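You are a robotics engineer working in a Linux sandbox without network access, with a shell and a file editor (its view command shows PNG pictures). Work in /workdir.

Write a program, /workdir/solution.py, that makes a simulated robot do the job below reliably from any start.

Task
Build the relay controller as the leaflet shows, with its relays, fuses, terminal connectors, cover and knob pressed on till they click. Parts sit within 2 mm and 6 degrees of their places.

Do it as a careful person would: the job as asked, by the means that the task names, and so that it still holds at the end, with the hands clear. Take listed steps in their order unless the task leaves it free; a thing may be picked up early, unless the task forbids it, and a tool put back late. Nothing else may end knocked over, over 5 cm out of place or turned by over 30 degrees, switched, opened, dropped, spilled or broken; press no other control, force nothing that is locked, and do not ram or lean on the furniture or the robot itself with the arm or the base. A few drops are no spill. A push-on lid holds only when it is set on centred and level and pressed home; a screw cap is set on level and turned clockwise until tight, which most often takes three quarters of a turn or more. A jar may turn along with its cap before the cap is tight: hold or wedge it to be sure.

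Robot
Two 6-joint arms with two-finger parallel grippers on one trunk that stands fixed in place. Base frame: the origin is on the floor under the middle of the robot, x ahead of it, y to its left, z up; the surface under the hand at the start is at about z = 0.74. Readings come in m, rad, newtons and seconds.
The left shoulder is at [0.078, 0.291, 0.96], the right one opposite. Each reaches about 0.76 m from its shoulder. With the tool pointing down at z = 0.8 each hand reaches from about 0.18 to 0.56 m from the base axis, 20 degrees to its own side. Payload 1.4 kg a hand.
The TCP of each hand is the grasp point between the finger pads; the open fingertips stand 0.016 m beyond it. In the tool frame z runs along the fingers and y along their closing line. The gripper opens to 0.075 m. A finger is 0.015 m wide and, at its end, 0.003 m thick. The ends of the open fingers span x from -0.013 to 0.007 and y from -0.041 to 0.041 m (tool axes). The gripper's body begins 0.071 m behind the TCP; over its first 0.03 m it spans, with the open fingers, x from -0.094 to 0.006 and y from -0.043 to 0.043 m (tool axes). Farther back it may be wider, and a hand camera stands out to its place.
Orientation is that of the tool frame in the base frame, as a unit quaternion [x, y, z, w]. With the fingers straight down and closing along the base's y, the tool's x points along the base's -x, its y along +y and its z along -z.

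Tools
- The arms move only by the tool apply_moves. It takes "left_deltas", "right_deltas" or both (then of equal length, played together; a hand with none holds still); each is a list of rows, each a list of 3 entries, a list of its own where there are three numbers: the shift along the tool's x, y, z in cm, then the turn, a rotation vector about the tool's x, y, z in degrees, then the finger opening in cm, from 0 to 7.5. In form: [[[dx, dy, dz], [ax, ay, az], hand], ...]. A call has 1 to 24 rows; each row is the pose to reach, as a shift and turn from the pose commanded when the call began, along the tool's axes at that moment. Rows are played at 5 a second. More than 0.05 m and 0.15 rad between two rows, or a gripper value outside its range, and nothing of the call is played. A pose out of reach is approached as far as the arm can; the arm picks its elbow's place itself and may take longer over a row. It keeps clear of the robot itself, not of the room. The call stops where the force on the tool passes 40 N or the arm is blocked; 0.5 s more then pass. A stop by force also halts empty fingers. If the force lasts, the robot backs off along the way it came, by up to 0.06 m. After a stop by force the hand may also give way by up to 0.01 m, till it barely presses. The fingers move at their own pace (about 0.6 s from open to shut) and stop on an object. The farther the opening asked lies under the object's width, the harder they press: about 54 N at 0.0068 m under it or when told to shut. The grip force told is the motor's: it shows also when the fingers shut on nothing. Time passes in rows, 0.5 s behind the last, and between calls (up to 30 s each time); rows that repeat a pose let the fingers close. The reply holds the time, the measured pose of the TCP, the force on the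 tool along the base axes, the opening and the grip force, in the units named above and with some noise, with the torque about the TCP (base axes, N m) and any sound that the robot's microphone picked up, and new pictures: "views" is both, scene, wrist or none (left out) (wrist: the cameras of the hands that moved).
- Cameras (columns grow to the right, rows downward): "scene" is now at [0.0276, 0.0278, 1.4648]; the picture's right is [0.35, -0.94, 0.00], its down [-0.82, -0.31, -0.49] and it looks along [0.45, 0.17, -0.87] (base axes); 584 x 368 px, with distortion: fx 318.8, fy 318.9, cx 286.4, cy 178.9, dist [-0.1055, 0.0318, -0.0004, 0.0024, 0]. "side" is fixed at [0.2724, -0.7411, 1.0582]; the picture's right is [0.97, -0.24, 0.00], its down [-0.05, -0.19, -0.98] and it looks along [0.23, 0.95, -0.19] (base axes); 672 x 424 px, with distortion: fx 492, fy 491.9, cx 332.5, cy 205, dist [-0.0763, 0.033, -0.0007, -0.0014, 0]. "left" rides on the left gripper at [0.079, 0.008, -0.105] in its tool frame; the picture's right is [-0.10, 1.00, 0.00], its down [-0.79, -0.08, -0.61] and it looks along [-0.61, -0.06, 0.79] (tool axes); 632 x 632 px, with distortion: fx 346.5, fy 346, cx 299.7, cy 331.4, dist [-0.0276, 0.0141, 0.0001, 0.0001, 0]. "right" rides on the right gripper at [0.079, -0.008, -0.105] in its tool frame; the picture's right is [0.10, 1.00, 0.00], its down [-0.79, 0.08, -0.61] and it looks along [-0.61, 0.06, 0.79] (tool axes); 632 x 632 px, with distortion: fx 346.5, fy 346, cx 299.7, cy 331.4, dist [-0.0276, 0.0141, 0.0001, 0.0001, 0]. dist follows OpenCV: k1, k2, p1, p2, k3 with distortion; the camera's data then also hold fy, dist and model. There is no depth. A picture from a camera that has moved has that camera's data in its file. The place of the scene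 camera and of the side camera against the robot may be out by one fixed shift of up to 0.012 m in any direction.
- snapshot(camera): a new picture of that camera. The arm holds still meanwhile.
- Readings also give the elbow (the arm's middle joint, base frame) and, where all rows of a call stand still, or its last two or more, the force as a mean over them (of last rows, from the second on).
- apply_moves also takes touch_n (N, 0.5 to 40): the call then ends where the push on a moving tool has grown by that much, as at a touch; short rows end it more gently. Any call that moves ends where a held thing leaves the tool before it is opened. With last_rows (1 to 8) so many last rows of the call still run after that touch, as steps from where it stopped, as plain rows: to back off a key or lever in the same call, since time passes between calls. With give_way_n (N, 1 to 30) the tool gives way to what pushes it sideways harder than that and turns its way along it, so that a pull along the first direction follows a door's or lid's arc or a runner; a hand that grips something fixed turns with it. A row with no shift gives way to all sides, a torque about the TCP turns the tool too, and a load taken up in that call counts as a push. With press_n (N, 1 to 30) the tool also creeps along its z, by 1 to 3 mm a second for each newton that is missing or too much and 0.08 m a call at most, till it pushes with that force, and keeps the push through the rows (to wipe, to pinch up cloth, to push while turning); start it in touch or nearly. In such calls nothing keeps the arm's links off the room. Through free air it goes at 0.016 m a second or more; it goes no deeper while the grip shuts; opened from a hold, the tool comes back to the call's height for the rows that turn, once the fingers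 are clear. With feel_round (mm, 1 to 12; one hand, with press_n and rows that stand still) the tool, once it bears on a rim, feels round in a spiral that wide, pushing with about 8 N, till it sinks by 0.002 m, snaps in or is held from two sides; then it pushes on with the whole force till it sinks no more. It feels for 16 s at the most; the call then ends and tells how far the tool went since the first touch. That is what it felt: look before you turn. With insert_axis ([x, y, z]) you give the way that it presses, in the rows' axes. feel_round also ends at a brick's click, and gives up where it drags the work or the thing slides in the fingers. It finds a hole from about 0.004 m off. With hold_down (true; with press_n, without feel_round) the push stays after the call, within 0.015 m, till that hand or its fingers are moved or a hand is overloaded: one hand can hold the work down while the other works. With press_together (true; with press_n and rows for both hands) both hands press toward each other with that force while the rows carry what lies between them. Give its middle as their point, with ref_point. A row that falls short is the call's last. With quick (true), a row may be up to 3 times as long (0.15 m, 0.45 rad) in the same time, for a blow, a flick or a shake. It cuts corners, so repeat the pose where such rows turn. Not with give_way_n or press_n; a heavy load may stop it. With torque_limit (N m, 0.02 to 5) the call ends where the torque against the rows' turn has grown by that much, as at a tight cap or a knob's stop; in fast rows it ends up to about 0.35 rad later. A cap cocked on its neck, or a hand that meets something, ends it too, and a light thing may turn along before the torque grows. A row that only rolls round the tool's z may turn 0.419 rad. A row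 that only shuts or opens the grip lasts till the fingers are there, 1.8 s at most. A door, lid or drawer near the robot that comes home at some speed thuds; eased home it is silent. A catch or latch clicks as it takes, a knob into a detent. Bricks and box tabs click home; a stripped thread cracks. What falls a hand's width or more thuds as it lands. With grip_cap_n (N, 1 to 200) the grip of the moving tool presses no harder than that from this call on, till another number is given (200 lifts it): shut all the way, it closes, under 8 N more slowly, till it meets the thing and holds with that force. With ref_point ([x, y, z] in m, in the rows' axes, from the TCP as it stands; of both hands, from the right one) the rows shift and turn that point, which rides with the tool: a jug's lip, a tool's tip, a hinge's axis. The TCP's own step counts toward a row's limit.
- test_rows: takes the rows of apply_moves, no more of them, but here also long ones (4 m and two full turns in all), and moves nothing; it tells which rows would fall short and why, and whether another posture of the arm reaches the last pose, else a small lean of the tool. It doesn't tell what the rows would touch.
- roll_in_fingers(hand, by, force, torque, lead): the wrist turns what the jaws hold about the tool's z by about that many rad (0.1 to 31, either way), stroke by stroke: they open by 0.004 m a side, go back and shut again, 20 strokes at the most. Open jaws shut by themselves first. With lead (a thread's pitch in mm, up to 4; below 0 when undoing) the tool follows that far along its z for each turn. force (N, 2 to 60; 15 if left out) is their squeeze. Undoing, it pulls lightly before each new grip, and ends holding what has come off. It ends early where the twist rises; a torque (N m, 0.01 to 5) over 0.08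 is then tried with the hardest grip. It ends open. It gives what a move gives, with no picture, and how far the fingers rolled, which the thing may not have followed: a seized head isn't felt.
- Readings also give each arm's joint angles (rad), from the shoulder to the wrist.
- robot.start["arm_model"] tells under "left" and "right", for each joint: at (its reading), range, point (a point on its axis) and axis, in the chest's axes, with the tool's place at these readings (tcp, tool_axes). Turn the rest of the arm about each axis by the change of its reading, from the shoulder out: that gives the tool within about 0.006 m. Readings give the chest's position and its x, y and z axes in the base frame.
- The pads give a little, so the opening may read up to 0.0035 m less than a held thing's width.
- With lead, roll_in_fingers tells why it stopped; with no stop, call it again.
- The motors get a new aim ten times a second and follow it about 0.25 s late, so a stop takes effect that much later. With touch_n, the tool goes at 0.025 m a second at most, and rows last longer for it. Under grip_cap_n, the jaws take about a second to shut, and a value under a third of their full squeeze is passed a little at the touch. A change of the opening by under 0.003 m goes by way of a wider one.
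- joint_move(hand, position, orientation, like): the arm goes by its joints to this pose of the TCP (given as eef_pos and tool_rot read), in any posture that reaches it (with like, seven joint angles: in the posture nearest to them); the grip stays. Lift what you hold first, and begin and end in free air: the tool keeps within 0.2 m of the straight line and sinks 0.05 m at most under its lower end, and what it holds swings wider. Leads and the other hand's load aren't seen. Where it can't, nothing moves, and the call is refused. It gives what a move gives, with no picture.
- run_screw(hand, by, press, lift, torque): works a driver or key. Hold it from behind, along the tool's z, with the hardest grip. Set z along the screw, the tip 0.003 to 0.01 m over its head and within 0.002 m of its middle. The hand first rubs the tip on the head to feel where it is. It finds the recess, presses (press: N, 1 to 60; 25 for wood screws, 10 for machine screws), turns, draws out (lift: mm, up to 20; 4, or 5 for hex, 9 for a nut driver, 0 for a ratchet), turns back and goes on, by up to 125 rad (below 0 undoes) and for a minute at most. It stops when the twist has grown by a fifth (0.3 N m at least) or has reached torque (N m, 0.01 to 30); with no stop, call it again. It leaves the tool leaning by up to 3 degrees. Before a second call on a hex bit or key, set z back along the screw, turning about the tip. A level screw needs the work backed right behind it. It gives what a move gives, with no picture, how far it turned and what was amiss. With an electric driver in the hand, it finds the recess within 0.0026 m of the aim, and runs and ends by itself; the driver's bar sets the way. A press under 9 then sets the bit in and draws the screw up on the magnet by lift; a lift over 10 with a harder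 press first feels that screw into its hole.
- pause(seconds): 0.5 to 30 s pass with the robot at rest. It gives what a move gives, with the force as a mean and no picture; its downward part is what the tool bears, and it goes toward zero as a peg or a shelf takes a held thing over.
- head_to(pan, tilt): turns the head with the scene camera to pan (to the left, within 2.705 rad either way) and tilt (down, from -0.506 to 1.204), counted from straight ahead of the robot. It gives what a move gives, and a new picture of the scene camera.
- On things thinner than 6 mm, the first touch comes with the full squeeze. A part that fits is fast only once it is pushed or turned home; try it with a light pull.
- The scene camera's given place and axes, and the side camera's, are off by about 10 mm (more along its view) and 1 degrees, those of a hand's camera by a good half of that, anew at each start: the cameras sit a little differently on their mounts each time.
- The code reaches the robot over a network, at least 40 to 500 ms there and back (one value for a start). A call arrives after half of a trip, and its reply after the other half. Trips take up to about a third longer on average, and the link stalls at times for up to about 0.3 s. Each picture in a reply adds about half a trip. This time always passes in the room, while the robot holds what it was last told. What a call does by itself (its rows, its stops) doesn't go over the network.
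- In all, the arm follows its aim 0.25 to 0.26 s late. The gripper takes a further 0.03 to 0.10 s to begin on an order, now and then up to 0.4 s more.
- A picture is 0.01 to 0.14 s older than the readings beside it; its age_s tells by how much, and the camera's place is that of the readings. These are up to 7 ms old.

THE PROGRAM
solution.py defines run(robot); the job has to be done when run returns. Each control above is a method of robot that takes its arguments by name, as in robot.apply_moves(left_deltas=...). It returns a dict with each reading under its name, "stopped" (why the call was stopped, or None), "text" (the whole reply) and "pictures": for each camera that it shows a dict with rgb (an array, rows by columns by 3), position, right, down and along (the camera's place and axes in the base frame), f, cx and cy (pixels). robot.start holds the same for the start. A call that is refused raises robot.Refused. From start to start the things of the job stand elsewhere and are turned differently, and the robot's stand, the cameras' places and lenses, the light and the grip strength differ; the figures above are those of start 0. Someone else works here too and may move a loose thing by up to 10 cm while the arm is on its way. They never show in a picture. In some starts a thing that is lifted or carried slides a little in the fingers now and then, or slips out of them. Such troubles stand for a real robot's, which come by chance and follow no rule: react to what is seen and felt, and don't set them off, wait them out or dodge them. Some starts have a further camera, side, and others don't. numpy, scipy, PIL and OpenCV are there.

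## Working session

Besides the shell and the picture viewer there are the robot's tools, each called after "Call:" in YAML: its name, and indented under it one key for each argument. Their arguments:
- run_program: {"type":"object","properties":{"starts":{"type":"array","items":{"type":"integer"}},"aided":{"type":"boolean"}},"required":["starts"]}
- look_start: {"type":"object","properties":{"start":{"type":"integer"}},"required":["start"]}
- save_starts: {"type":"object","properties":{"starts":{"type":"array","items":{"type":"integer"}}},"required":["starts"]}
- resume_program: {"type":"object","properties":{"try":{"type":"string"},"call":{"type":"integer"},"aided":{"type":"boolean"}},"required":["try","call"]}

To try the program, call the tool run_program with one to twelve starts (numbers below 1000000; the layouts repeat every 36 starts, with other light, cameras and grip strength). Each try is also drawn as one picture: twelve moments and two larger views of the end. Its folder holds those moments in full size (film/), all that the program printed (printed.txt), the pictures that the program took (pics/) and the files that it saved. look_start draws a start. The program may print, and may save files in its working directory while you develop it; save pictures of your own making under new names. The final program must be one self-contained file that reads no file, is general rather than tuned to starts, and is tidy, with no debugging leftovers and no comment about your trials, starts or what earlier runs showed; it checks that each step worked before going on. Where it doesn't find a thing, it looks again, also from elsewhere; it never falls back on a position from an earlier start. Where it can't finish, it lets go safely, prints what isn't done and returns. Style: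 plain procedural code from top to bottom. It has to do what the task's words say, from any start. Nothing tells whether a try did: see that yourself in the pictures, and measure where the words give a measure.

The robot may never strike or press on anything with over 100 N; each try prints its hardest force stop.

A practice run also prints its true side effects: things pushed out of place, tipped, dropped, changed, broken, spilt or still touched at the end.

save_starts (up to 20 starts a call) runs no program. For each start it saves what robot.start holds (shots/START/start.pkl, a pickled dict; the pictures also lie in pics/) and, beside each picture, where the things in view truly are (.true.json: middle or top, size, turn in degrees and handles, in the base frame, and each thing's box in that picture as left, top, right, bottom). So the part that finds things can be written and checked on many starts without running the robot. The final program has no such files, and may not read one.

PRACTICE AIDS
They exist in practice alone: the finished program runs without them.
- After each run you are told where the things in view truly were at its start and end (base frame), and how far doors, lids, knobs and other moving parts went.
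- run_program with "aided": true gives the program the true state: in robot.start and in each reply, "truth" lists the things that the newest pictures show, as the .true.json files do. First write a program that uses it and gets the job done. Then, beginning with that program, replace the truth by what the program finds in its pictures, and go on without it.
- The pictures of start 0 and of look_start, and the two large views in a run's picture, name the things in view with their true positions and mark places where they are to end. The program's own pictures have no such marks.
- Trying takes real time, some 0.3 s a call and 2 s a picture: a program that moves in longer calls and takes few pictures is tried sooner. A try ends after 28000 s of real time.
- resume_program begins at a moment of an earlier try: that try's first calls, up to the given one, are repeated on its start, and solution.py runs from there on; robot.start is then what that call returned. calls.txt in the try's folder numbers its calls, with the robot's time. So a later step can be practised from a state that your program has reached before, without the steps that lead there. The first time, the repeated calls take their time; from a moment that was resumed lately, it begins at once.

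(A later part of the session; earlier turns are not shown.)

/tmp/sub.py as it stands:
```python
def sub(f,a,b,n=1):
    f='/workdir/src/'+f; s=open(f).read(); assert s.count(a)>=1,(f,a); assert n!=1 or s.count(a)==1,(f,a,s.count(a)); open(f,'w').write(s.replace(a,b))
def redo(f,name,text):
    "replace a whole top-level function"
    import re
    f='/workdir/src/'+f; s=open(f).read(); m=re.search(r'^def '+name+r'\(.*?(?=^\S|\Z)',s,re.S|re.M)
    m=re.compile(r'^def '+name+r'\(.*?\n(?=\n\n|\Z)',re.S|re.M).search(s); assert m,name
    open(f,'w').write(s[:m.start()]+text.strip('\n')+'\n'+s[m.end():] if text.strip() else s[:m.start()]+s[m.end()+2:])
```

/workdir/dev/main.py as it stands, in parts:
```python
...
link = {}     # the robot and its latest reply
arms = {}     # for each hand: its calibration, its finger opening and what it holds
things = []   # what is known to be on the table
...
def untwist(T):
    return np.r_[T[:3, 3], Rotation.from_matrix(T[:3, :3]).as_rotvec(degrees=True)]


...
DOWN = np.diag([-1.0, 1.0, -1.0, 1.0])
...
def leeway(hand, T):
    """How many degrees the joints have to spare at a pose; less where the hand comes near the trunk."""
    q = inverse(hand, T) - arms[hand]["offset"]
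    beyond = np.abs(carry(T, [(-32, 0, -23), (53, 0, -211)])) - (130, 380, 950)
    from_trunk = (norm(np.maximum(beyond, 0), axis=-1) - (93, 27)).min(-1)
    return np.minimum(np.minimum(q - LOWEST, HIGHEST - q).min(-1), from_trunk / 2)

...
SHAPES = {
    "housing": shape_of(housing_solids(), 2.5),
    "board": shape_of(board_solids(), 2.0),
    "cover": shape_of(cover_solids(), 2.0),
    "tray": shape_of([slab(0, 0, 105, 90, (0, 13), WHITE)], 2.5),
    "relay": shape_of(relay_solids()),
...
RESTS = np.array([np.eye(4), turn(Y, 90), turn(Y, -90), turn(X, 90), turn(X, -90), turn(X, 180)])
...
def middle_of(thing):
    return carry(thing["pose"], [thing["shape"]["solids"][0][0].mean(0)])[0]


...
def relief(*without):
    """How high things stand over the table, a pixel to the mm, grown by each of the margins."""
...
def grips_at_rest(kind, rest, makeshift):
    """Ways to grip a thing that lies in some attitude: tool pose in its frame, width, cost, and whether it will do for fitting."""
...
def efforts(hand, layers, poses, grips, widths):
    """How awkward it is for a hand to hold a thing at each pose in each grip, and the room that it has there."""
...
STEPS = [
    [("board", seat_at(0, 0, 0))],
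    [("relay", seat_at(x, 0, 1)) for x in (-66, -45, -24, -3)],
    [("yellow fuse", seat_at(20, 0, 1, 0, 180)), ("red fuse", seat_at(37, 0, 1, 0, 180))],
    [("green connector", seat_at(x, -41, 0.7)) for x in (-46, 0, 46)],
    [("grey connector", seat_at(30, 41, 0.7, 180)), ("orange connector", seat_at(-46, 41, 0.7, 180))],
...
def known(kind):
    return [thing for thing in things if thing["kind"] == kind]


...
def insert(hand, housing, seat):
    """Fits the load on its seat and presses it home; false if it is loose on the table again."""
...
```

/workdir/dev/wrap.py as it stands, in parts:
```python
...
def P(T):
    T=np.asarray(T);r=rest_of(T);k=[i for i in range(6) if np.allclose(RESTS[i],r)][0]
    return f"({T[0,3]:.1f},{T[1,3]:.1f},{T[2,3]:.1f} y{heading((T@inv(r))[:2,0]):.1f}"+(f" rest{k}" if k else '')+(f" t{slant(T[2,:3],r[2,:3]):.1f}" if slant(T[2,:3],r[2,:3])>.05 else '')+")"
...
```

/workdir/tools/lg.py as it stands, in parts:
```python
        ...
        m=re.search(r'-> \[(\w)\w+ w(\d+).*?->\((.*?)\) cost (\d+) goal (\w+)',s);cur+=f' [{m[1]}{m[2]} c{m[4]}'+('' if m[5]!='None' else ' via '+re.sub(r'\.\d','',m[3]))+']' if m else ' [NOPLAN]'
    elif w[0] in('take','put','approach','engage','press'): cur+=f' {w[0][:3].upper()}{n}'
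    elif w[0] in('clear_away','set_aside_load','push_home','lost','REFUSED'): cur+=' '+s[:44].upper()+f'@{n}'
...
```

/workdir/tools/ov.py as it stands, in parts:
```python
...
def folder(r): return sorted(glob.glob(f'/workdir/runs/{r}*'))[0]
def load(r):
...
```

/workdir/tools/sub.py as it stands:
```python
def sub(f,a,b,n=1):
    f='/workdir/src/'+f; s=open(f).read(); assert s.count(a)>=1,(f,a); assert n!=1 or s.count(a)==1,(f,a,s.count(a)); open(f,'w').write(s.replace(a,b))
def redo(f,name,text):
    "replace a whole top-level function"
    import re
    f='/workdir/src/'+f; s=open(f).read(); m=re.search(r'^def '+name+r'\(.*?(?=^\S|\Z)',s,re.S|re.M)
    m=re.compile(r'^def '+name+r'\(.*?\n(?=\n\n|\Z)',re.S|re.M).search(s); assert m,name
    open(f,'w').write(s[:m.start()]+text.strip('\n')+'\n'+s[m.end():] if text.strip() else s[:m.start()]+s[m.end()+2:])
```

Call:
run_program:
  starts: [144,148,151,154,163,171,175,178]
  aided: true

```text
start 144: the program ran to its end; ended at 1115 s after 535 calls; force stops 0; side effects: none; picture: runs/032_start144/film.png
truly, at the start (base frame, m): grey controller housing middle [0.635, 0.064, 0.751], turned -89.0 degrees; green controller board middle [0.426, 0.338, 0.768], turned -98.0 degrees; blue plug-in relay middle [0.549, 0.192, 0.756], turned 84.0 degrees; blue plug-in relay middle [0.466, -0.038, 0.756], turned -150.0 degrees; blue plug-in relay middle [0.403, 0.007, 0.756], turned -129.0 degrees; blue plug-in relay middle [0.301, -0.06, 0.756], turned 55.0 degrees; yellow blade fuse middle [0.35, -0.044, 0.744], turned 165.0 degrees; red blade fuse middle [0.51, 0.061, 0.744], turned 147.0 degrees; green terminal connector middle [0.345, 0.139, 0.752], turned -16.0 degrees; green terminal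 connector middle [0.407, -0.041, 0.752], turned 36.0 degrees; green terminal connector middle [0.472, 0.156, 0.752], turned 38.0 degrees; orange terminal connector middle [0.611, -0.083, 0.752], turned -130.0 degrees; grey terminal connector middle [0.349, 0.037, 0.752], turned -105.0 degrees; grey controller cover middle [0.725, 0.279, 0.758], turned 169.0 degrees; black knob middle [0.594, 0.215, 0.748], turned 177.0 degrees; white parts tray middle [0.48, -0.2, 0.746], turned -90.0 degrees
truly, at the end (base frame, m): grey controller housing middle [0.408, 0.542, 0.751], turned -36.0 degrees; green controller board middle [0.407, 0.542, 0.777], turned -36.0 degrees; blue plug-in relay middle [0.388, 0.556, 0.768], turned -37.0 degrees; blue plug-in relay middle [0.405, 0.544, 0.768], turned -37.0 degrees; blue plug-in relay middle [0.371, 0.569, 0.768], turned -37.0 degrees; blue plug-in relay middle [0.354, 0.581, 0.768], turned -36.0 degrees; yellow blade fuse middle [0.349, 0.353, 0.744], turned -90.0 degrees; red blade fuse middle [0.51, 0.061, 0.744], turned 147.0 degrees; green terminal connector middle [0.345, 0.139, 0.752], turned -16.0 degrees; green terminal connector middle [0.407, -0.041, 0.752], turned 36.0 degrees; green terminal connector middle [0.472, 0.156, 0.752], turned 38.0 degrees; orange terminal connector middle [0.611, -0.083, 0.752], turned -130.0 degrees; grey terminal connector middle [0.349, 0.037, 0.752], turned -105.0 degrees; grey controller cover middle [0.725, 0.279, 0.758], turned 169.0 degrees; black knob middle [0.594, 0.215, 0.748], turned 177.0 degrees
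fitted: board
fitted: relay
fitted: relay
fitted: relay
fitted: relay
stopped because the yellow fuse could not be fitted; not fitted: yellow fuse, red fuse, green connector, green connector, green connector, grey connector, orange connector, cover, knob
calls 535 clock 1114.7 cpu 53

start 148: the program ran to its end; ended at 1530 s after 812 calls; force stops 1, the hardest at 40 N; side effects: none; picture: runs/032_start148/film.png
truly, at the start (base frame, m): grey controller housing middle [0.569, 0.32, 0.751], turned -4.0 degrees; green controller board middle [0.369, 0.426, 0.768], turned -179.0 degrees; blue plug-in relay middle [0.411, 0.105, 0.756], turned -170.0 degrees; blue plug-in relay middle [0.315, -0.015, 0.756], turned -141.0 degrees; blue plug-in relay middle [0.531, 0.078, 0.747], turned -67.0 degrees; blue plug-in relay middle [0.64, 0.137, 0.756], turned 106.0 degrees; yellow blade fuse middle [0.347, -0.223, 0.744], turned 122.0 degrees; red blade fuse middle [0.612, 0.061, 0.744], turned -104.0 degrees; green terminal connector middle [0.708, -0.029, 0.752], turned -45.0 degrees; green terminal connector middle [0.601, -0.229, 0.752], turned -13.0 degrees; green terminal connector middle [0.486, 0.146, 0.752], turned 74.0 degrees; orange terminal connector middle [0.33, 0.209, 0.752], turned 128.0 degrees; grey terminal connector middle [0.318, 0.073, 0.752], turned 117.0 degrees; grey controller cover middle [0.447, 0.205, 0.758], turned -178.0 degrees; black knob middle [0.603, 0.483, 0.748], turned 6.0 degrees; white parts tray middle [0.48, -0.05, 0.746], turned -90.0 degrees
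truly, at the end (base frame, m): grey controller housing middle [0.401, 0.443, 0.751], turned 114.0 degrees; green controller board middle [0.401, 0.444, 0.777], turned 114.0 degrees; blue plug-in relay middle [0.428, 0.383, 0.768], turned 114.0 degrees; blue plug-in relay middle [0.419, 0.402, 0.768], turned 114.0 degrees; blue plug-in relay middle [0.411, 0.422, 0.768], turned 114.0 degrees; blue plug-in relay middle [0.402, 0.441, 0.768], turned 114.0 degrees; yellow blade fuse middle [0.393, 0.462, 0.766], turned -66.0 degrees; red blade fuse middle [0.386, 0.477, 0.766], turned -66.0 degrees; green terminal connector middle [0.438, 0.46, 0.764], turned 114.0 degrees; green terminal connector middle [0.419, 0.502, 0.764], turned 114.0 degrees; green terminal connector middle [0.457, 0.418, 0.764], turned 114.0 degrees; orange terminal connector middle [0.382, 0.385, 0.764], turned 114.0 degrees; grey terminal connector middle [0.351, 0.454, 0.764], turned 114.0 degrees; grey controller cover middle [0.401, 0.443, 0.775], turned 114.0 degrees; black knob middle [0.375, 0.501, 0.802], turned 91.0 degrees
fitted: board
fitted: relay
fitted: relay
fitted: relay
fitted: relay
fitted: yellow fuse
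fitted: red fuse
fitted: green connector
fitted: green connector
fitted: green connector
fitted: grey connector
fitted: orange connector
fitted: cover
fitted: knob
calls 812 clock 1529.9 cpu 80

start 151: the program ran to its end; ended at 1624 s after 816 calls; force stops 0; side effects: none; picture: runs/032_start151/film.png
truly, at the start (base frame, m): grey controller housing middle [0.469, 0.28, 0.751], turned -178.0 degrees; green controller board middle [0.288, 0.461, 0.768], turned -96.0 degrees; blue plug-in relay middle [0.266, 0.051, 0.747], turned 76.0 degrees; blue plug-in relay middle [0.594, 0.196, 0.756], turned 14.0 degrees; blue plug-in relay middle [0.382, 0.165, 0.756], turned 44.0 degrees; blue plug-in relay middle [0.546, -0.132, 0.756], turned -47.0 degrees; yellow blade fuse middle [0.302, 0.252, 0.744], turned -112.0 degrees; red blade fuse middle [0.526, 0.121, 0.744], turned -165.0 degrees; green terminal connector middle [0.595, 0.058, 0.752], turned 11.0 degrees; green terminal connector middle [0.234, -0.05, 0.752], turned -66.0 degrees; green terminal connector middle [0.46, -0.218, 0.752], turned 17.0 degrees; orange terminal connector middle [0.374, 0.095, 0.747], turned -98.0 degrees; grey terminal connector middle [0.289, 0.172, 0.752], turned -143.0 degrees; grey controller cover middle [0.52, 0.606, 0.758], turned -19.0 degrees; black knob middle [0.6, 0.424, 0.748], turned 97.0 degrees; white parts tray middle [0.38, -0.05, 0.746], turned -90.0 degrees
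truly, at the end (base frame, m): grey controller housing middle [0.436, 0.323, 0.751], turned 93.0 degrees; green controller board middle [0.436, 0.323, 0.777], turned 93.0 degrees; blue plug-in relay middle [0.44, 0.257, 0.768], turned 92.0 degrees; blue plug-in relay middle [0.438, 0.299, 0.768], turned 92.0 degrees; blue plug-in relay middle [0.439, 0.278, 0.768], turned 92.0 degrees; blue plug-in relay middle [0.437, 0.32, 0.768], turned 93.0 degrees; yellow blade fuse middle [0.436, 0.343, 0.767], turned -87.0 degrees; red blade fuse middle [0.435, 0.36, 0.766], turned -87.0 degrees; green terminal connector middle [0.477, 0.325, 0.764], turned 93.0 degrees; green terminal connector middle [0.48, 0.279, 0.764], turned 93.0 degrees; green terminal connector middle [0.475, 0.371, 0.764], turned 93.0 degrees; orange terminal connector middle [0.398, 0.275, 0.764], turned 92.0 degrees; grey terminal connector middle [0.394, 0.351, 0.764], turned 93.0 degrees; grey controller cover middle [0.436, 0.323, 0.775], turned 93.0 degrees; black knob middle [0.433, 0.386, 0.802], turned -97.0 degrees
fitted: board
fitted: relay
fitted: relay
fitted: relay
fitted: relay
fitted: yellow fuse
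fitted: red fuse
fitted: green connector
fitted: green connector
fitted: green connector
fitted: grey connector
fitted: orange connector
fitted: cover
fitted: knob
calls 816 clock 1624.2 cpu 75

start 154: the program ran to its end; ended at 1057 s after 471 calls; force stops 0; side effects: none; picture: runs/032_start154/film.png
truly, at the start (base frame, m): grey controller housing middle [0.389, 0.173, 0.751], turned 66.0 degrees; green controller board middle [0.273, 0.383, 0.768], turned 77.0 degrees; blue plug-in relay middle [0.588, -0.05, 0.756], turned 111.0 degrees; blue plug-in relay middle [0.236, -0.186, 0.756], turned -109.0 degrees; blue plug-in relay middle [0.338, -0.238, 0.756], turned -140.0 degrees; blue plug-in relay middle [0.583, 0.0, 0.756], turned -24.0 degrees; yellow blade fuse middle [0.504, -0.226, 0.744], turned 128.0 degrees; red blade fuse middle [0.482, 0.008, 0.749], turned -174.0 degrees; green terminal connector middle [0.553, 0.217, 0.752], turned -39.0 degrees; green terminal connector middle [0.256, -0.128, 0.752], turned -61.0 degrees; green terminal connector middle [0.308, 0.039, 0.752], turned 97.0 degrees; orange terminal connector middle [0.253, -0.031, 0.752], turned -142.0 degrees; grey terminal connector middle [0.249, 0.106, 0.752], turned -55.0 degrees; grey controller cover middle [0.374, 0.573, 0.758], turned -10.0 degrees; black knob middle [0.432, 0.319, 0.748], turned 90.0 degrees; white parts tray middle [0.38, -0.1, 0.746], turned -90.0 degrees
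truly, at the end (base frame, m): grey controller housing middle [0.386, 0.174, 0.751], turned 65.0 degrees; green controller board middle [0.385, 0.174, 0.777], turned 65.0 degrees; blue plug-in relay middle [0.384, 0.171, 0.768], turned 65.0 degrees; blue plug-in relay middle [0.358, 0.114, 0.768], turned 65.0 degrees; blue plug-in relay middle [0.367, 0.133, 0.768], turned 65.0 degrees; blue plug-in relay middle [0.375, 0.152, 0.768], turned 65.0 degrees; yellow blade fuse middle [0.394, 0.192, 0.766], turned -115.0 degrees; red blade fuse middle [0.482, 0.008, 0.749], turned -174.0 degrees; green terminal connector middle [0.553, 0.217, 0.752], turned -39.0 degrees; green terminal connector middle [0.256, -0.128, 0.752], turned -61.0 degrees; green terminal connector middle [0.308, 0.039, 0.752], turned 97.0 degrees; orange terminal connector middle [0.253, -0.031, 0.752], turned -142.0 degrees; grey terminal connector middle [0.249, 0.106, 0.752], turned -55.0 degrees; grey controller cover middle [0.374, 0.573, 0.758], turned -10.0 degrees; black knob middle [0.298, 0.232, 0.748], turned 136.0 degrees
fitted: board
fitted: relay
fitted: relay
fitted: relay
fitted: relay
fitted: yellow fuse
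stopped because the red fuse is not to be found; not fitted: red fuse, green connector, green connector, green connector, grey connector, orange connector, cover, knob
calls 471 clock 1056.3 cpu 55

start 163: the program ran to its end; ended at 1264 s after 626 calls; force stops 0; side effects: none; picture: runs/032_start163/film.png
truly, at the start (base frame, m): grey controller housing middle [0.57, 0.17, 0.751], turned -90.0 degrees; green controller board middle [0.53, 0.506, 0.768], turned -91.0 degrees; blue plug-in relay middle [0.624, -0.23, 0.756], turned 153.0 degrees; blue plug-in relay middle [0.359, -0.003, 0.756], turned -178.0 degrees; blue plug-in relay middle [0.685, 0.125, 0.756], turned 58.0 degrees; blue plug-in relay middle [0.666, 0.077, 0.756], turned 103.0 degrees; yellow blade fuse middle [0.405, 0.249, 0.744], turned -46.0 degrees; red blade fuse middle [0.38, 0.08, 0.744], turned -132.0 degrees; green terminal connector middle [0.487, 0.236, 0.752], turned -79.0 degrees; green terminal connector middle [0.488, -0.247, 0.752], turned -63.0 degrees; green terminal connector middle [0.706, 0.028, 0.752], turned -70.0 degrees; orange terminal connector middle [0.691, -0.123, 0.752], turned 147.0 degrees; grey terminal connector middle [0.448, 0.081, 0.752], turned -144.0 degrees; grey controller cover middle [0.694, 0.367, 0.758], turned 73.0 degrees; black knob middle [0.462, 0.176, 0.748], turned 141.0 degrees; white parts tray middle [0.53, -0.1, 0.746], turned -90.0 degrees
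truly, at the end (base frame, m): grey controller housing middle [0.415, 0.4, 0.751], turned 93.0 degrees; green controller board middle [0.415, 0.4, 0.777], turned 93.0 degrees; blue plug-in relay middle [0.416, 0.397, 0.768], turned 92.0 degrees; blue plug-in relay middle [0.418, 0.334, 0.768], turned 92.0 degrees; blue plug-in relay middle [0.417, 0.355, 0.768], turned 92.0 degrees; blue plug-in relay middle [0.416, 0.376, 0.768], turned 92.0 degrees; yellow blade fuse middle [0.403, 0.139, 0.744], turned -92.0 degrees; red blade fuse middle [0.38, 0.08, 0.744], turned -132.0 degrees; green terminal connector middle [0.487, 0.236, 0.752], turned -79.0 degrees; green terminal connector middle [0.488, -0.247, 0.752], turned -63.0 degrees; green terminal connector middle [0.706, 0.028, 0.752], turned -70.0 degrees; orange terminal connector middle [0.691, -0.123, 0.752], turned 147.0 degrees; grey terminal connector middle [0.448, 0.081, 0.752], turned -144.0 degrees; grey controller cover middle [0.694, 0.367, 0.758], turned 73.0 degrees; black knob middle [0.462, 0.176, 0.748], turned 141.0 degrees
fitted: board
fitted: relay
fitted: relay
fitted: relay
fitted: relay
stopped because the yellow fuse could not be fitted; not fitted: yellow fuse, red fuse, green connector, green connector, green connector, grey connector, orange connector, cover, knob
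calls 626 clock 1264.1 cpu 67

start 171: the program ran to its end; ended at 763 s after 417 calls; force stops 0; side effects: none; picture: runs/032_start171/film.png
truly, at the start (base frame, m): grey controller housing middle [0.306, 0.207, 0.751], turned -6.0 degrees; green controller board middle [0.332, 0.607, 0.768], turned -69.0 degrees; blue plug-in relay middle [0.475, 0.105, 0.756], turned -146.0 degrees; blue plug-in relay middle [0.345, 0.092, 0.756], turned -158.0 degrees; blue plug-in relay middle [0.502, 0.036, 0.756], turned 146.0 degrees; blue plug-in relay middle [0.248, -0.051, 0.756], turned -32.0 degrees; yellow blade fuse middle [0.514, -0.086, 0.744], turned -103.0 degrees; red blade fuse middle [0.469, 0.25, 0.744], turned 31.0 degrees; green terminal connector middle [0.215, 0.02, 0.752], turned -91.0 degrees; green terminal connector middle [0.559, -0.058, 0.752], turned 86.0 degrees; green terminal connector middle [0.254, -0.143, 0.752], turned 166.0 degrees; orange terminal connector middle [0.394, -0.184, 0.747], turned -119.0 degrees; grey terminal connector middle [0.474, -0.182, 0.752], turned -7.0 degrees; grey controller cover middle [0.422, 0.453, 0.758], turned 6.0 degrees; black knob middle [0.583, 0.141, 0.748], turned 76.0 degrees; white parts tray middle [0.38, -0.05, 0.746], turned -90.0 degrees
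truly, at the end (base frame, m): grey controller housing middle [0.356, 0.311, 0.751], turned -92.0 degrees; green controller board middle [0.359, 0.299, 0.787], turned -94.0 degrees; blue plug-in relay middle [0.362, 0.322, 0.775], turned -94.0 degrees; blue plug-in relay middle [0.365, 0.363, 0.771], turned -94.0 degrees; blue plug-in relay middle [0.36, 0.301, 0.777], turned -94.0 degrees; blue plug-in relay middle [0.363, 0.343, 0.773], turned -95.0 degrees; yellow blade fuse middle [0.543, 0.058, 0.744], turned -28.0 degrees; red blade fuse middle [0.469, 0.25, 0.744], turned 31.0 degrees; green terminal connector middle [0.215, 0.02, 0.752], turned -91.0 degrees; green terminal connector middle [0.559, -0.058, 0.752], turned 86.0 degrees; green terminal connector middle [0.254, -0.143, 0.752], turned 166.0 degrees; orange terminal connector middle [0.394, -0.184, 0.747], turned -119.0 degrees; grey terminal connector middle [0.474, -0.182, 0.752], turned -7.0 degrees; grey controller cover middle [0.422, 0.453, 0.758], turned 6.0 degrees; black knob middle [0.583, 0.141, 0.748], turned 76.0 degrees
fitted: board
fitted: relay
fitted: relay
fitted: relay
fitted: relay
stopped because the housing is not to be found; not fitted: yellow fuse, red fuse, green connector, green connector, green connector, grey connector, orange connector, cover, knob
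calls 417 clock 762.8 cpu 61

start 175: the program ran to its end; ended at 1494 s after 782 calls; force stops 0; side effects: none; picture: runs/032_start175/film.png
truly, at the start (base frame, m): grey controller housing middle [0.412, 0.237, 0.751], turned -88.0 degrees; green controller board middle [0.27, 0.464, 0.768], turned -66.0 degrees; blue plug-in relay middle [0.525, 0.157, 0.756], turned 15.0 degrees; blue plug-in relay middle [0.303, 0.108, 0.756], turned 61.0 degrees; blue plug-in relay middle [0.504, -0.089, 0.756], turned -90.0 degrees; blue plug-in relay middle [0.545, 0.016, 0.756], turned 111.0 degrees; yellow blade fuse middle [0.286, 0.319, 0.744], turned 29.0 degrees; red blade fuse middle [0.473, -0.039, 0.749], turned 163.0 degrees; green terminal connector middle [0.298, 0.224, 0.752], turned -19.0 degrees; green terminal connector middle [0.222, -0.046, 0.752], turned -139.0 degrees; green terminal connector middle [0.223, 0.115, 0.752], turned 75.0 degrees; orange terminal connector middle [0.389, -0.174, 0.747], turned 100.0 degrees; grey terminal connector middle [0.495, 0.059, 0.752], turned -140.0 degrees; grey controller cover middle [0.522, 0.53, 0.758], turned -127.0 degrees; black knob middle [0.544, 0.327, 0.748], turned -93.0 degrees; white parts tray middle [0.368, -0.034, 0.746], turned -95.0 degrees
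truly, at the end (base frame, m): grey controller housing middle [0.42, 0.244, 0.751], turned 83.0 degrees; green controller board middle [0.42, 0.244, 0.777], turned 83.0 degrees; blue plug-in relay middle [0.414, 0.199, 0.768], turned 83.0 degrees; blue plug-in relay middle [0.412, 0.179, 0.768], turned 83.0 degrees; blue plug-in relay middle [0.42, 0.241, 0.768], turned 83.0 degrees; blue plug-in relay middle [0.417, 0.22, 0.768], turned 83.0 degrees; yellow blade fuse middle [0.422, 0.264, 0.766], turned -97.0 degrees; red blade fuse middle [0.425, 0.281, 0.767], turned -97.0 degrees; green terminal connector middle [0.461, 0.239, 0.764], turned 83.0 degrees; green terminal connector middle [0.466, 0.285, 0.764], turned 82.0 degrees; green terminal connector middle [0.455, 0.193, 0.764], turned 83.0 degrees; orange terminal connector middle [0.374, 0.204, 0.764], turned 83.0 degrees; grey terminal connector middle [0.383, 0.279, 0.764], turned 83.0 degrees; grey controller cover middle [0.42, 0.244, 0.775], turned 83.0 degrees; black knob middle [0.428, 0.307, 0.802], turned -71.0 degrees
fitted: board
fitted: relay
fitted: relay
fitted: relay
fitted: relay
fitted: yellow fuse
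fitted: red fuse
fitted: green connector
fitted: green connector
fitted: green connector
fitted: grey connector
fitted: orange connector
fitted: cover
fitted: knob
calls 782 clock 1494.1 cpu 80

start 178: the program ran to its end; ended at 17 s after 7 calls; force stops 0; side effects: none; picture: runs/032_start178/film.png
truly, at the start (base frame, m): grey controller housing middle [0.558, 0.103, 0.751], turned 142.0 degrees; green controller board middle [0.455, 0.342, 0.768], turned 29.0 degrees; blue plug-in relay middle [0.418, -0.015, 0.756], turned 82.0 degrees; blue plug-in relay middle [0.281, -0.148, 0.756], turned -148.0 degrees; blue plug-in relay middle [0.659, -0.181, 0.756], turned -21.0 degrees; blue plug-in relay middle [0.5, -0.022, 0.756], turned -68.0 degrees; yellow blade fuse middle [0.379, 0.125, 0.744], turned -71.0 degrees; red blade fuse middle [0.554, -0.302, 0.744], turned -42.0 degrees; green terminal connector middle [0.574, -0.026, 0.752], turned 173.0 degrees; green terminal connector middle [0.64, -0.069, 0.752], turned 163.0 degrees; green terminal connector middle [0.462, -0.276, 0.747], turned 38.0 degrees; orange terminal connector middle [0.325, 0.105, 0.752], turned -72.0 degrees; grey terminal connector middle [0.386, 0.069, 0.752], turned 1.0 degrees; grey controller cover middle [0.283, 0.22, 0.758], turned 107.0 degrees; black knob middle [0.403, 0.185, 0.748], turned 9.0 degrees; white parts tray middle [0.43, -0.15, 0.746], turned -90.0 degrees
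truly, at the end (base frame, m): grey controller housing middle [0.558, 0.103, 0.751], turned 142.0 degrees; green controller board middle [0.455, 0.342, 0.768], turned 29.0 degrees; blue plug-in relay middle [0.418, -0.015, 0.756], turned 82.0 degrees; blue plug-in relay middle [0.281, -0.148, 0.756], turned -148.0 degrees; blue plug-in relay middle [0.659, -0.181, 0.756], turned -21.0 degrees; blue plug-in relay middle [0.5, -0.022, 0.756], turned -68.0 degrees; yellow blade fuse middle [0.379, 0.125, 0.744], turned -71.0 degrees; red blade fuse middle [0.554, -0.302, 0.744], turned -42.0 degrees; green terminal connector middle [0.574, -0.026, 0.752], turned 173.0 degrees; green terminal connector middle [0.64, -0.069, 0.752], turned 163.0 degrees; green terminal connector middle [0.462, -0.276, 0.747], turned 38.0 degrees; orange terminal connector middle [0.325, 0.105, 0.752], turned -72.0 degrees; grey terminal connector middle [0.386, 0.069, 0.752], turned 1.0 degrees; grey controller cover middle [0.283, 0.22, 0.758], turned 107.0 degrees; black knob middle [0.403, 0.185, 0.748], turned 9.0 degrees
stopped because the housing, the board or the cover is not to be seen; not fitted: board, relay, relay, relay, relay, yellow fuse, red fuse, green connector, green connector, green connector, grey connector, orange connector, cover, knob
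calls 7 clock 16.9 cpu 5
```

```bash
cd /workdir; sed -i "s/elif w\[0\] in('take','put','approach','engage','press')/elif w[0] in('take','put','approach','engage','press')/" tools/lg.py; for r in 144 163; do echo == $r; python tools/lg.py 032_start$r | cut -c1-1500; done
```

```text
== 144

#41 92s place_housing: [l10 c101] TAK44 .69 PUT52 .74
#64 140s mount board: [l34 c37] TAK66 .84 APP74 .75 .70 ENG79 .73(-0.9,-1.2,0°,z13.6) .80(0.9,6.6,-0°,z7.1) .77(0.8,6.4,-1°,z7.2) .79(0.6,6.2,-1°,z7.2) .81(0.2,6.1,-1°,z7.2) .81(0.5,5.5,-1°,z7.0) .77(0.4,0.0,-0°,z2.5) PRE110 .78(0.5,0.1,-0°,z0.2) .75 lift=0.01
#117 231s mount relay: ir.94 iy.93 [l29 c35] TAK120 .79 APP128 .84 .77 .84 ENG135 .89(2.2,1.4,-0°,z6.0) .88(1.3,1.0,-1°,z6.0) .86(0.7,-0.3,-0°,z5.2) PRE151 HEARD: SNAP [0.1 0.5 17.8] .84 lift=-0.52
#157 307s mount relay: ig.45 ir.89 ir.98 ig.83 [l29 c36] TAK161 .81 APP169 .83 .83 .85 ENG175 .86(0.9,-0.0,0°,z6.0) .83(0.6,-0.1,-0°,z3.9) PRE185 HEARD: SNAP [-1.  0. 16.1] .87 lift=0.05
#191 374s mount relay: ir.65 ik.81 [l29 c37] TAK194 .79 APP202 .82 .81 .87 ENG207 .85(0.8,0.0,-0°,z6.0) .84(0.5,0.0,-1°,z4.7) PRE219 HEARD: SNAP [1. -0.6 17.4] .87 lift=0.22
#225 437s mount relay: ir.89 [l29 c46] TAK228 .79 APP236 .89 .78 .79 ENG242 .79(0.1,0.1,-0°,z6.0) .78(0.3,0.1,0°,z4.3) PRE253 HEARD: SNAP [0.6 0.6 17.5] .78 lift=0.22
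#259 502s mount yellow fuse: ✗262 iy.96 [r29 c115 via 352,-210,744 y120 rest1] TAK264 .73 PUT274 .64 iy.97 [l29 c83 via 355,358,740 y90] TAK289 .72 PUT297 .75 iy.94 [l29 c86 via 355,358,740 y-90] TAK312 .82 PUT320 .74 iy.94 [l29 c86 via 355,358,740 y90] TAK333 .83 PUT341 .75 iy.93 [l29 c117 via 424,338,744 y60 rest2] TAK355 .76 PUT363 .64 iy.90 [l29 c85 via 355,358,740 y-90] TAK377 .83 PUT385 .75 iy.94 [l29 c116 via 424,338,744 y-120 rest1] TAK398 .76 PUT406 .65 iy.92 [l29 c85 via 355,358,740 y90] TAK420 .80 PUT428 .75 iy.94 [l29 c86 via 355,358,740 y-90] TAK442 .83 PUT450 .75 iy.94 [l29 c85 via 355,358,740 y90] TAK466 .83 PUT474 .75 iy.93 [l29 c87 via 355,358,740 y-90] TAK488 .83 PUT496 .74 iy.93 [l29 c86 via 355,358,740 y-90] TAK512 .83 PUT520 .74
#532 1106s withdraw: END cpu 53
== 163

#42 96s place_housing: [l33 c36] TAK44 .71 PUT52 .84 CLEAR_AWAY <ORANGE CONNECTOR (327.9,460.7,74@66 ✗68 io.01 CLEAR_AWAY <YELLOW FUSE (332.2,294.9,740.0 Y@70 iy.87 ✗72 CLEAR_AWAY <ORANGE CONNECTOR (327.7,481.8,74@74 ✗76 CLEAR_AWAY <YELLOW FUSE (331.8,292.4,740.0 Y@78 ✗80 CLEAR_AWAY <ORANGE CONNECTOR (328.0,449.7,74@82 iy.00 ✗84 CLEAR_AWAY <ORANGE CONNECTOR (328.6,455.6,74@86 ✗88 CLEAR_AWAY <ORANGE CONNECTOR (328.6,448.5,74@90 ✗92 io.01
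#94 187s mount board: [l34 c40] TAK96 .88 APP104 .65 .82 ENG110 .83(-0.2,0.3,-0°,z1.3) PRE120 .83(0.1,0.2,-0°,z-0.0) .78 lift=0.14
#127 247s mount relay: ir.98 ir.92 [l29 c34] TAK130 .83 APP138 .79 .88 .81 ENG144 .84(0.2,-0.3,-1°,z6.0) .84(0.1,-0.3,-0°,z4.9) PRE157 HEARD: SNAP [-0.7 -0.1 18.3] .81 lift=-0.65
#163 311s mount relay: ir.87 ir.90 [l14 c84 via 391,154,740 y0] TAK166 .62 PUT174 .40 ir.93 ik.79 [l29 c35] TAK187 .83 APP195 .67 .81 .80 ENG201 .79(-1.7,2.0,-0°,z6.0) .79(1.0,0.0,-0°,z4.7) PRE212 HEARD: SNAP [1.2 0.9 16.2] .79 lift=0.84
#218 412s mount relay: ir.93 ig.96 [l14 c86 via 367,598,740 y90] TAK221 .73 PUT229 .83 ir.98 iy.05 [l29 c35] TAK242 .80 APP250 .52 .78 .74 ENG256 .75(-2.0,-0.9,-0°,z6.0) .73(0.1,0.2,-0°,z5.5) .73(0.3,0.1,-0°,z5.0) PRE271 HEARD: SNAP [0.8 -0.4 17.2] .76 lift=1.11
#277 521s mount relay: ig.00 ir.91 [r29 c79 via 415,34,740 y-120] TAK282 .57 PUT290 .55 ig.80 ir.68 [l29 c35] TAK305 .84 APP313 .77 .77 .76 ENG319 .77(-1.5,2.2,-1°,z6.0) .77(-0.1,0.0,0°,z5.6) .77(0.5,0.0,0°,z4.9) PRE333 HEARD: SNAP [-0.2 -1.3 17.7] .76 lift=1.10
#339 646s mount yellow fuse: ✗342 ✗344 iy.87 ig.97 [l29 c116 via 403,184,744 y90 rest2] TAK346 .72 PUT354 .60 ir.88 iy.89 [r29 c109 via 391,-62,740 y90] TAK367 .82 PUT377 .74 iy.91 [l29 c88 via 379,166,740 y90] TAK395 .82 PUT403 .75 iy.80 [r29 c83 via 391,10,740 y-30] TAK418 .81 PUT428 .75 iy.97 [l29 c83 via 379,166,740 y60] TAK447 .64 PUT455 .75 iy.94 [l29 c116 via 448,290,744 y-120 rest1] TAK468 .71 PUT476 .60 iy.89 [l29 c82 via 379,166,740 y-120] TAK490 .82 PUT498 .75 iy.94 [r29 c84 via 391,-2,740 y150] TAK512 .82 PUT522 .75 iy.96 [l29 c83 via 379,166,740 y60] TAK542 .62 PUT550 .75 iy.94 iy.06 [l29 c86 via 379,286,740 y90] TAK563 .82 PUT571 .74 iy.96 [l29 c116 via 391,3,744 y90 rest1] TAK584 .75 PUT592 .64 ir.85 iy.92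 [l29 c83 via 403,154,740 y90] TAK605 .84 PUT613 .75
#624 1258s withdraw: END cpu 67
```

```bash
cd /workdir && export OMP_NUM_THREADS=1; cat > tools/st.py <<'E'
import sys; sys.path[:0]=['/workdir/dev','/workdir/tools']
from ov import *
from wrap import P,short
np.set_printoptions(precision=1,suppress=True,linewidth=170)
def state(r,n):
    a,t,l,done,names,ids=pickle.load(open(f'{folder(r)}/state{n}.pkl','rb'))
    for x,i in zip(t,ids):
        if i in names: x['shape']=SHAPES[names[i]]
    arms.update(a);things[:]=t;link.update(l);return done
def states(r): return sorted(int(f.split('state')[-1][:-4]) for f in glob.glob(folder(r)+'/state*.pkl'))
E
python - <<'E'
import sys; sys.path.insert(0,'tools')
from st import *
for r,n in (('032_start163',339),('032_start144',259),('032_start151',None)):
    n=n or states(r)[6];state(r,n);h=known('housing')[0];print(r,P(h['pose']),[(t['kind'][:6],middle_of(t)[:2].round()) for t in things if norm(middle_of(t)[:2]-h['pose'][:2,3])<230])
    G=[g for g in grips_at_rest('yellow fuse',RESTS[0],False) if g[3]];grips=np.array([g[0] for g in G]);goals=h['pose']@STEPS[2][0][1]
    c,g=efforts('left',relief(),goals,grips,np.array([g[1] for g in G]));print(c,g,leeway('left',goals[:,None]@grips),[untwist(inv(DOWN)@x)[3:] for x in grips],sep='\n')
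E
```

```text
032_start163 (407.4,409.9,740.0 y94.0) [('yellow', array([408., 253.])), ('green ', array([488., 245.])), ('housin', array([407., 410.])), ('orange', array([329., 443.])), ('yellow', array([332., 292.])), ('yellow', array([326., 544.]))]
[[3.3 inf inf inf]
 [inf inf 3.3 inf]]
[[3 0 0 0]
 [0 0 3 0]]
[[48.1 14.8 18.  39.1]
 [18.  39.1 48.1 14.8]]
[array([0., 0., 0.]), array([ 0., 43.,  0.]), array([  0.,   0., 180.]), array([-66. ,   0. , 167.5])]
032_start144 (415.3,542.1,740.0 y-36.6) [('housin', array([415., 542.])), ('orange', array([299., 594.]))]
[[3.9 inf inf inf]
 [inf inf 3.9 inf]]
[[3 0 0 0]
 [0 0 3 0]]
[[ 34.  -17.6  10.9  26.1]
 [ 10.9  26.1  34.  -17.6]]
[array([0., 0., 0.]), array([ 0., 43.,  0.]), array([  0.,   0., 180.]), array([-66. ,   0. , 167.5])]
032_start151 (446.9,317.4,740.0 y92.6) [('red fu', array([512., 115.])), ('grey c', array([299., 164.])), ('yellow', array([303., 232.])), ('knob', array([601., 413.])), ('housin', array([447., 317.]))]
[[ 3.6 11.8  inf  inf]
 [ inf  inf  3.6 11.8]]
[[3 3 0 0]
 [0 0 3 3]]
[[36.8 24.8 31.9 32.5]
 [31.9 32.5 36.8 24.8]]
[array([0., 0., 0.]), array([ 0., 43.,  0.]), array([  0.,   0., 180.]), array([-66. ,   0. , 167.5])]
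```

```bash
cd /workdir && export OMP_NUM_THREADS=1; python tools/lg.py 032_start171 | tail -3 | cut -c1-1500;  python tools/lg.py 032_start154 | tail -3 | cut -c1-900; python tools/lg.py 032_start178 -v | cut -c1-200 | tail -22; grep -h "force on the tool" runs/032_start148/log.txt | cut -c1-330; python tools/lg.py 032_start148 | grep STOPPED | cut -c1-900
```

```text
#202 368s mount relay: ir.83 [l29 c76 via 271,670,740 y-30] TAK205 .65 PUT213 .54 ir.98 iy.03 [l29 c36] TAK226 .82 APP234 .90 .83 .83 ENG239 .80(-1.2,1.5,-0°,z6.0) .82(0.2,0.2,0°,z4.7) PRE251 HEARD: SNAP [0.  0. 17.1] .83 lift=0.56
#257 470s mount yellow fuse: iy.04 ✗260 iy.00 ✗262 ✗264 iy.87 ig.91 [r29 c87 via 331,118,740 y180] TAK268 .82 PUT276 RIGHT HAND OUT OF REACH, APPROACHED AS FAR AS THE ARM CAN: "ROW 9 (ROW 9: THE ARM WOULD ME .75 RIGHT HAND OUT OF REACH, APPROACHED AS FAR AS THE ARM CAN: "ROW 2 (ROW 2: THE ARM WOULD ME RIGHT HAND OUT OF REACH, APPROACHED AS FAR AS THE ARM CAN: "ROW 4 (ROW 4: THE ARM WOULD ME iy.84 [l29 c83 via 289,622,744 y180 rest1] TAK293 .76 PUT301 .67 iy.85 iy.08 [l29 c56] TAK313 .68 APP321 .75 .81 .82 ENG327 .74(0.5,0.6,-0°,z8.0) .75(0.4,0.4,0°,z6.8) PRE340 .72(0.3,0.4,-0°,z5.6) ✗345 .73(0.8,0.6,-0°,z8.0) .72(0.8,0.6,0°,z8.2) .71(0.8,0.6,0°,z8.3) .72(0.8,0.6,-0°,z8.4) .72(0.8,0.6,0°,z8.6) .73(0.8,0.6,0°,z8.6) .72(0.8,0.6,0°,z8.6) .72(0.9,0.6,0°,z8.8) .73(0.8,0.6,0°,z8.6) ✗378 APP379 .75 .16 .19 ✗385 SET_ASIDE_LOAD LEFT@385 PUT385 .37 ✗398 ✗401 ✗403 ✗407 ✗409 ✗413 ✗415
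#417 763s withdraw: END cpu 61
#350 774s mount yellow fuse: LEFT HAND OUT OF REACH, APPROACHED AS FAR AS THE ARM CAN: "ROW 10 (ROW 10: THE ARM WOULD M ✗356 iy.00 ✗360 iy.00 ✗362 iy.00 ✗364 iy.00 ✗366 ✗368 ✗371 io.83 ✗373 iy.83 [r29 c107 via 527,127,744 y-150 rest1] TAK377 .67 PUT385 .58 iy.89 [l29 c61] TAK399 .78 APP407 .75 .74 .73 ENG412 .64(0.2,-0.1,0°,z8.0) .66(0.3,0.0,0°,z6.8) PRE426 .67(0.2,-0.1,0°,z4.1) .69 lift=2.70 PUSH_HOME LEFT@435 .74 HEARD: SNAP [-0.6 -0.4 20.2] .76 lift=0.92
#447 994s mount red fuse: ir.36 ✗450 ir.39 ✗452 ir.40 ✗458 ir.36 ✗460 ir.34 ✗466 ir.35 ✗468
#471 1056s withdraw: END cpu 55
0 get_ready
2 fit view2 shape8 0.88 (105.2,557.2,1002.1 y-100.9 rest5 t0.6) [ 0.4  0.4 -1.9 -0.1 -0.4 -0.1]
2 fit view2 shape8 0.88 (105.2,557.2,1002.1 y-100.9 rest5 t0.6) [-1.1  0.4  2.1 -0.1 -0.4 -0.1]
2 fit view2 shape8 0.88 (105.2,557.2,1002.1 y-100.9 rest5 t0.6) [ 1.9  0.4  2.1 -0.1 -0.4 -0.1]
2 find_fingers left -> True
4 fit view4 shape8 0.88 (113.6,-547.3,999.9 y100.8 rest5 t0.2) [-0.3 -0.2  1.7 -0.  -0.3  0.2]
4 fit view4 shape8 0.88 (113.6,-547.3,999.9 y100.8 rest5 t0.2) [-0.3 -0.2 -2.3 -0.  -0.3  0.2]
4 fit view4 shape8 0.88 (113.6,-547.3,999.9 y100.8 rest5 t0.2) [ 2.7 -0.2 -2.3 -0.  -0.3  0.2]
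4 find_fingers right -> True
5 best_fit view5 tray 0.98 (439.3,-150.6,718.1 y89.6 t0.7)
5 best_fit view5 board 0.80 (467.8,339.4,722.1 y28.3 t0.1)
5 best_fit view5 cover 0.49 (737.6,-41.7,710.1 y-98.4 t11.5)
5 best_fit view5 housing 0.67 (572.2,102.9,715.5 y142.4 t2.2)
6 best_fit view6 cover 0.48 (735.3,-38.5,710.1 y-98.4 t11.5)
7 best_fit view7 cover 0.48 (736.4,-42.3,711.4 y-95.7 t10.0)
7 withdraw
7 = None
7 END cpu 5

 481  902.6     !! {'stopped': 'stopped in row 4 (right hand): the force on the tool passed its limit at 40 N (the readings are from after the stop); the commanded pose is now the measured one'} [ 6.1  3.2 -1.9]
#471 880s mount green connector: ig.86 [r23 c93 via 379,106,740 y-30] TAK476 .66 STOPPED: STOPPED IN ROW 4 (RIGHT HAND): THE FORCE ON THE TOOL PASSED ITS LIMIT AT 40 N (TH ✗481 ig.93 [r23 c95 via 415,106,740 y-30] TAK485 .67 PUT493 .48 ig.71 [l23 c34] TAK511 .75 APP519 .75 .85 .78 ENG526 .73(0.1,-0.5,-0°,z0.3) PRE535 HEARD: SNAP [0.3 0.3 16.3] .77 lift=0.08
#541 1018s mount green connector: ig.81 [r23 c69 via 343,22,740 y60] TAK545 .00 .01 ✗551 STOPPED: STOPPED IN ROW 1 (RIGHT HAND): THE ARM WAS BLOCKED; THE COMMANDED POSE IS NOW THE ig.83 ✗555 ig.82 [r23 c86 via 331,-38,740 y60] TAK557 .78 PUT565 .74 RIGHT HAND OUT OF REACH, APPROACHED AS FAR AS THE ARM CAN: "ROW 3 (ROW 3: THE ARM WOULD ME ig.63 ✗581 ig.55 iy.00 [r23 c123 via 331,-185,747 y180 rest3] TAK583 .72 PUT593 .73 ig.89 [l23 c85 via 355,562,740 y60] TAK609 .77 PUT617 .75 ig.85 [l23 c33] TAK633 .78 APP641 .71 .82 .80 ENG647 .78(-0.2,-1.3,-0°,z0.1) PRE657 HEARD: SNAP [-0.8 -0.1 14.8] .77 lift=0.31
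```

```bash
cd /workdir && export OMP_NUM_THREADS=1; python tools/lg.py 032_start171 313 350 -v | cut -c1-150; awk '$1>=326 && $1<=350' runs/032_start171/moves.txt | cut -c1-100; python tools/ov.py r032_start171 323 335 339 344 349 377
```

```text
313 notice view313 -> [<yellow fuse (289.5,622.0,744.4 y180.0 rest1)> <yellow fuse (211.9,608.5,740.0 y0.0)>]
313 identify view313 yellow fuse 0.85 (289.6,624.1,743.0 y0.4 rest2 t2.7) ['10.16', '10.16', '10.16']
313 identify view313 yellow fuse 0.08 (200.2,606.3,740.0 y178.8 t0.1) ['7.42', '7.42', '7.41']
313 = True
313 = <yellow fuse (289.6,624.1,744.4 y0.4 rest2)>
313 plan <yellow fuse (289.6,624.1,744.4 y0.4 rest2)> -> [left w29 grip[ 0. 43.  0.]@[10.7  0.  28.3] ->(379.4,269.7,751.6 y-92.4) cost 56 goal 0 marg
313 take <yellow fuse (289.6,624.1,744.4 y0.4 rest2)>
317 refit view317 yellow fuse 0.68 (289.3,622.2,745.3 y0.1 rest2) [ 1.  -1.9  0.3 -0.4  0.  -0. ]
321 = True
321 insert left
321 approach
324 refit view324 yellow fuse 0.75 (276.1,273.6,825.5 y-92.0 t1.1) [ 0.5 -0.1  2.3  0.1  0.   0.3]
324 refit view324 unit 0.81 (378.9,289.0,739.7 y-93.0 t0.3) [ 0.8 -1.3 -0.3 -0.1 -0.3 -0.6]
327 refit view327 unit 0.82 (379.2,288.3,738.9 y-92.8 t0.4) [ 0.6  0.4 -0.8 -0.  -0.   0.1]
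327 = True
327 engage left
336 refit view336 unit 0.74 (378.7,289.3,738.1 y-92.7 t0.4) [-0.9 -0.5 -0.8 -0.1 -0.   0.2]
336 fit view336 yellow fuse 0.75 (378.2,269.4,755.2 y-93.0 t0.5) [ 0.2  0.   0.7 -0.1 -0.   0. ]
336 held_misfit  -> [[0.5 0.6 0. ] -0.31 8.00]
340 refit view340 unit 0.75 (377.3,289.1,736.1 y-92.8 t0.9) [ 0.3 -1.4 -2.   0.3 -0.6 -0.2]
340 fit view340 yellow fuse 0.75 (376.4,269.4,752.1 y-92.7 t1.2) [ 0.2  0.   0.7 -0.1 -0.  -0. ]
340 held_misfit  -> [[0.4 0.4 0. ] 0.17 6.81]
340 press
345 refit view345 unit 0.72 (376.8,289.0,735.8 y-92.8 t1.1) [ 0.1 -0.5 -0.3 -0.1 -0.1  0. ]
345 fit view345 yellow fuse 0.75 (376.0,269.5,750.7 y-92.9 t0.2) [ 0.2  0.   0.6 -0.1 -0.   0. ]
345 held_misfit  -> [[0.3 0.4 0. ] -0.08 5.58]
345 = False
346 refit view346 unit 0.73 (376.9,289.0,735.8 y-92.8 t1.1) [-0.  0. -0.  0.  0. -0.]
346 fit view346 yellow fuse 0.75 (376.0,269.5,750.7 y-92.9 t0.2) [ 0.2  0.   0.7 -0.1 -0.   0. ]
346 held_misfit  -> [[0.8 0.6 0. ] -0.08 8.00]
350 refit view350 unit 0.72 (376.7,289.4,736.1 y-93.0 t1.0) [-0.4 -0.2  0.3  0.   0.1 -0.2]
350 fit view350 yellow fuse 0.75 (375.8,269.9,751.2 y-93.0 t0.2) [ 0.2  0.   0.7 -0.1 -0.   0. ]
350 held_misfit  -> [[0.8 0.6 0. ] 0.06 8.21]

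326 609.6 left rows 10 F[-0.7  0.3  0.3] gap 27.5 pos [370.  272.7 812.7] 
328 611.6 left rows 5 F[-0.8  0.1  0.2] gap 27.5 pos [370.1 272.2 807.9] 
329 613.8 left rows 8 F[-0.2 -0.5 -0.3] gap 27.5 pos [370.6 271.5 798.5] 
330 615.6 left rows 6 F[-0.6  0.  -0.6] gap 27.5 pos [370.1 273.1 791.7] 
331 617.0 left rows 4 F[-0.7 -0.6  1.2] gap 27.5 pos [369.3 273.8 788.4] 
332 618.3 left rows 4 F[-0.2  0.9  0.1] gap 27.5 pos [369.3 273.9 785.4] 
333 619.7 left rows 4 F[-0.2  1.2  0.9] gap 27.5 pos [369.3 273.8 783.1] 
334 621.0 left rows 4 F[-0.6 -0.1  2.8] gap 27.5 pos [369.3 273.7 782.6] 
335 622.4 left rows 4 F[-0.8 -0.1  3.2] gap 27.5 pos [369.  274.3 781.7] 
337 624.2 left rows 4 F[ 0.6 -0.6  1.2] gap 27.5 pos [368.8 274.6 781.7] 
338 626.4 left rows 8 F[ 0.6 -0.3  1.7] gap 27.5 pos [367.2 275.9 781.5] 
339 627.9 left rows 5 F[ 0.1 -0.2  8.1] gap 27.5 pos [366.9 274.4 778.7] 
341 630.4 left rows 8 F[ 0.4 -1.1 20.7] gap 27.5 pos [365.8 273.3 775.9] 
342 632.6 left rows 8 F[-0.2 -1.  26.6] gap 27.5 pos [365.4 273.4 775. ] 
343 634.8 left rows 8 F[-1.2 -0.6 31.5] gap 27.5 pos [365.2 272.6 774.3] 
344 636.3 left rows 5 F[ 0.3 -0.6 11.5] gap 27.5 pos [366.5 274.4 777.1] 
347 638.5 left rows 4 F[ 1.4 -1.8  2.3] gap 27.5 pos [366.7 275.8 779.3] 
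348 640.7 left rows 8 F[0.8 1.  1.3] gap 27.5 pos [366.2 276.1 779.3] 
349 642.3 left rows 5 F[-1.1  2.2  7.9] gap 27.5 pos [366.4 274.6 777.6] 
```

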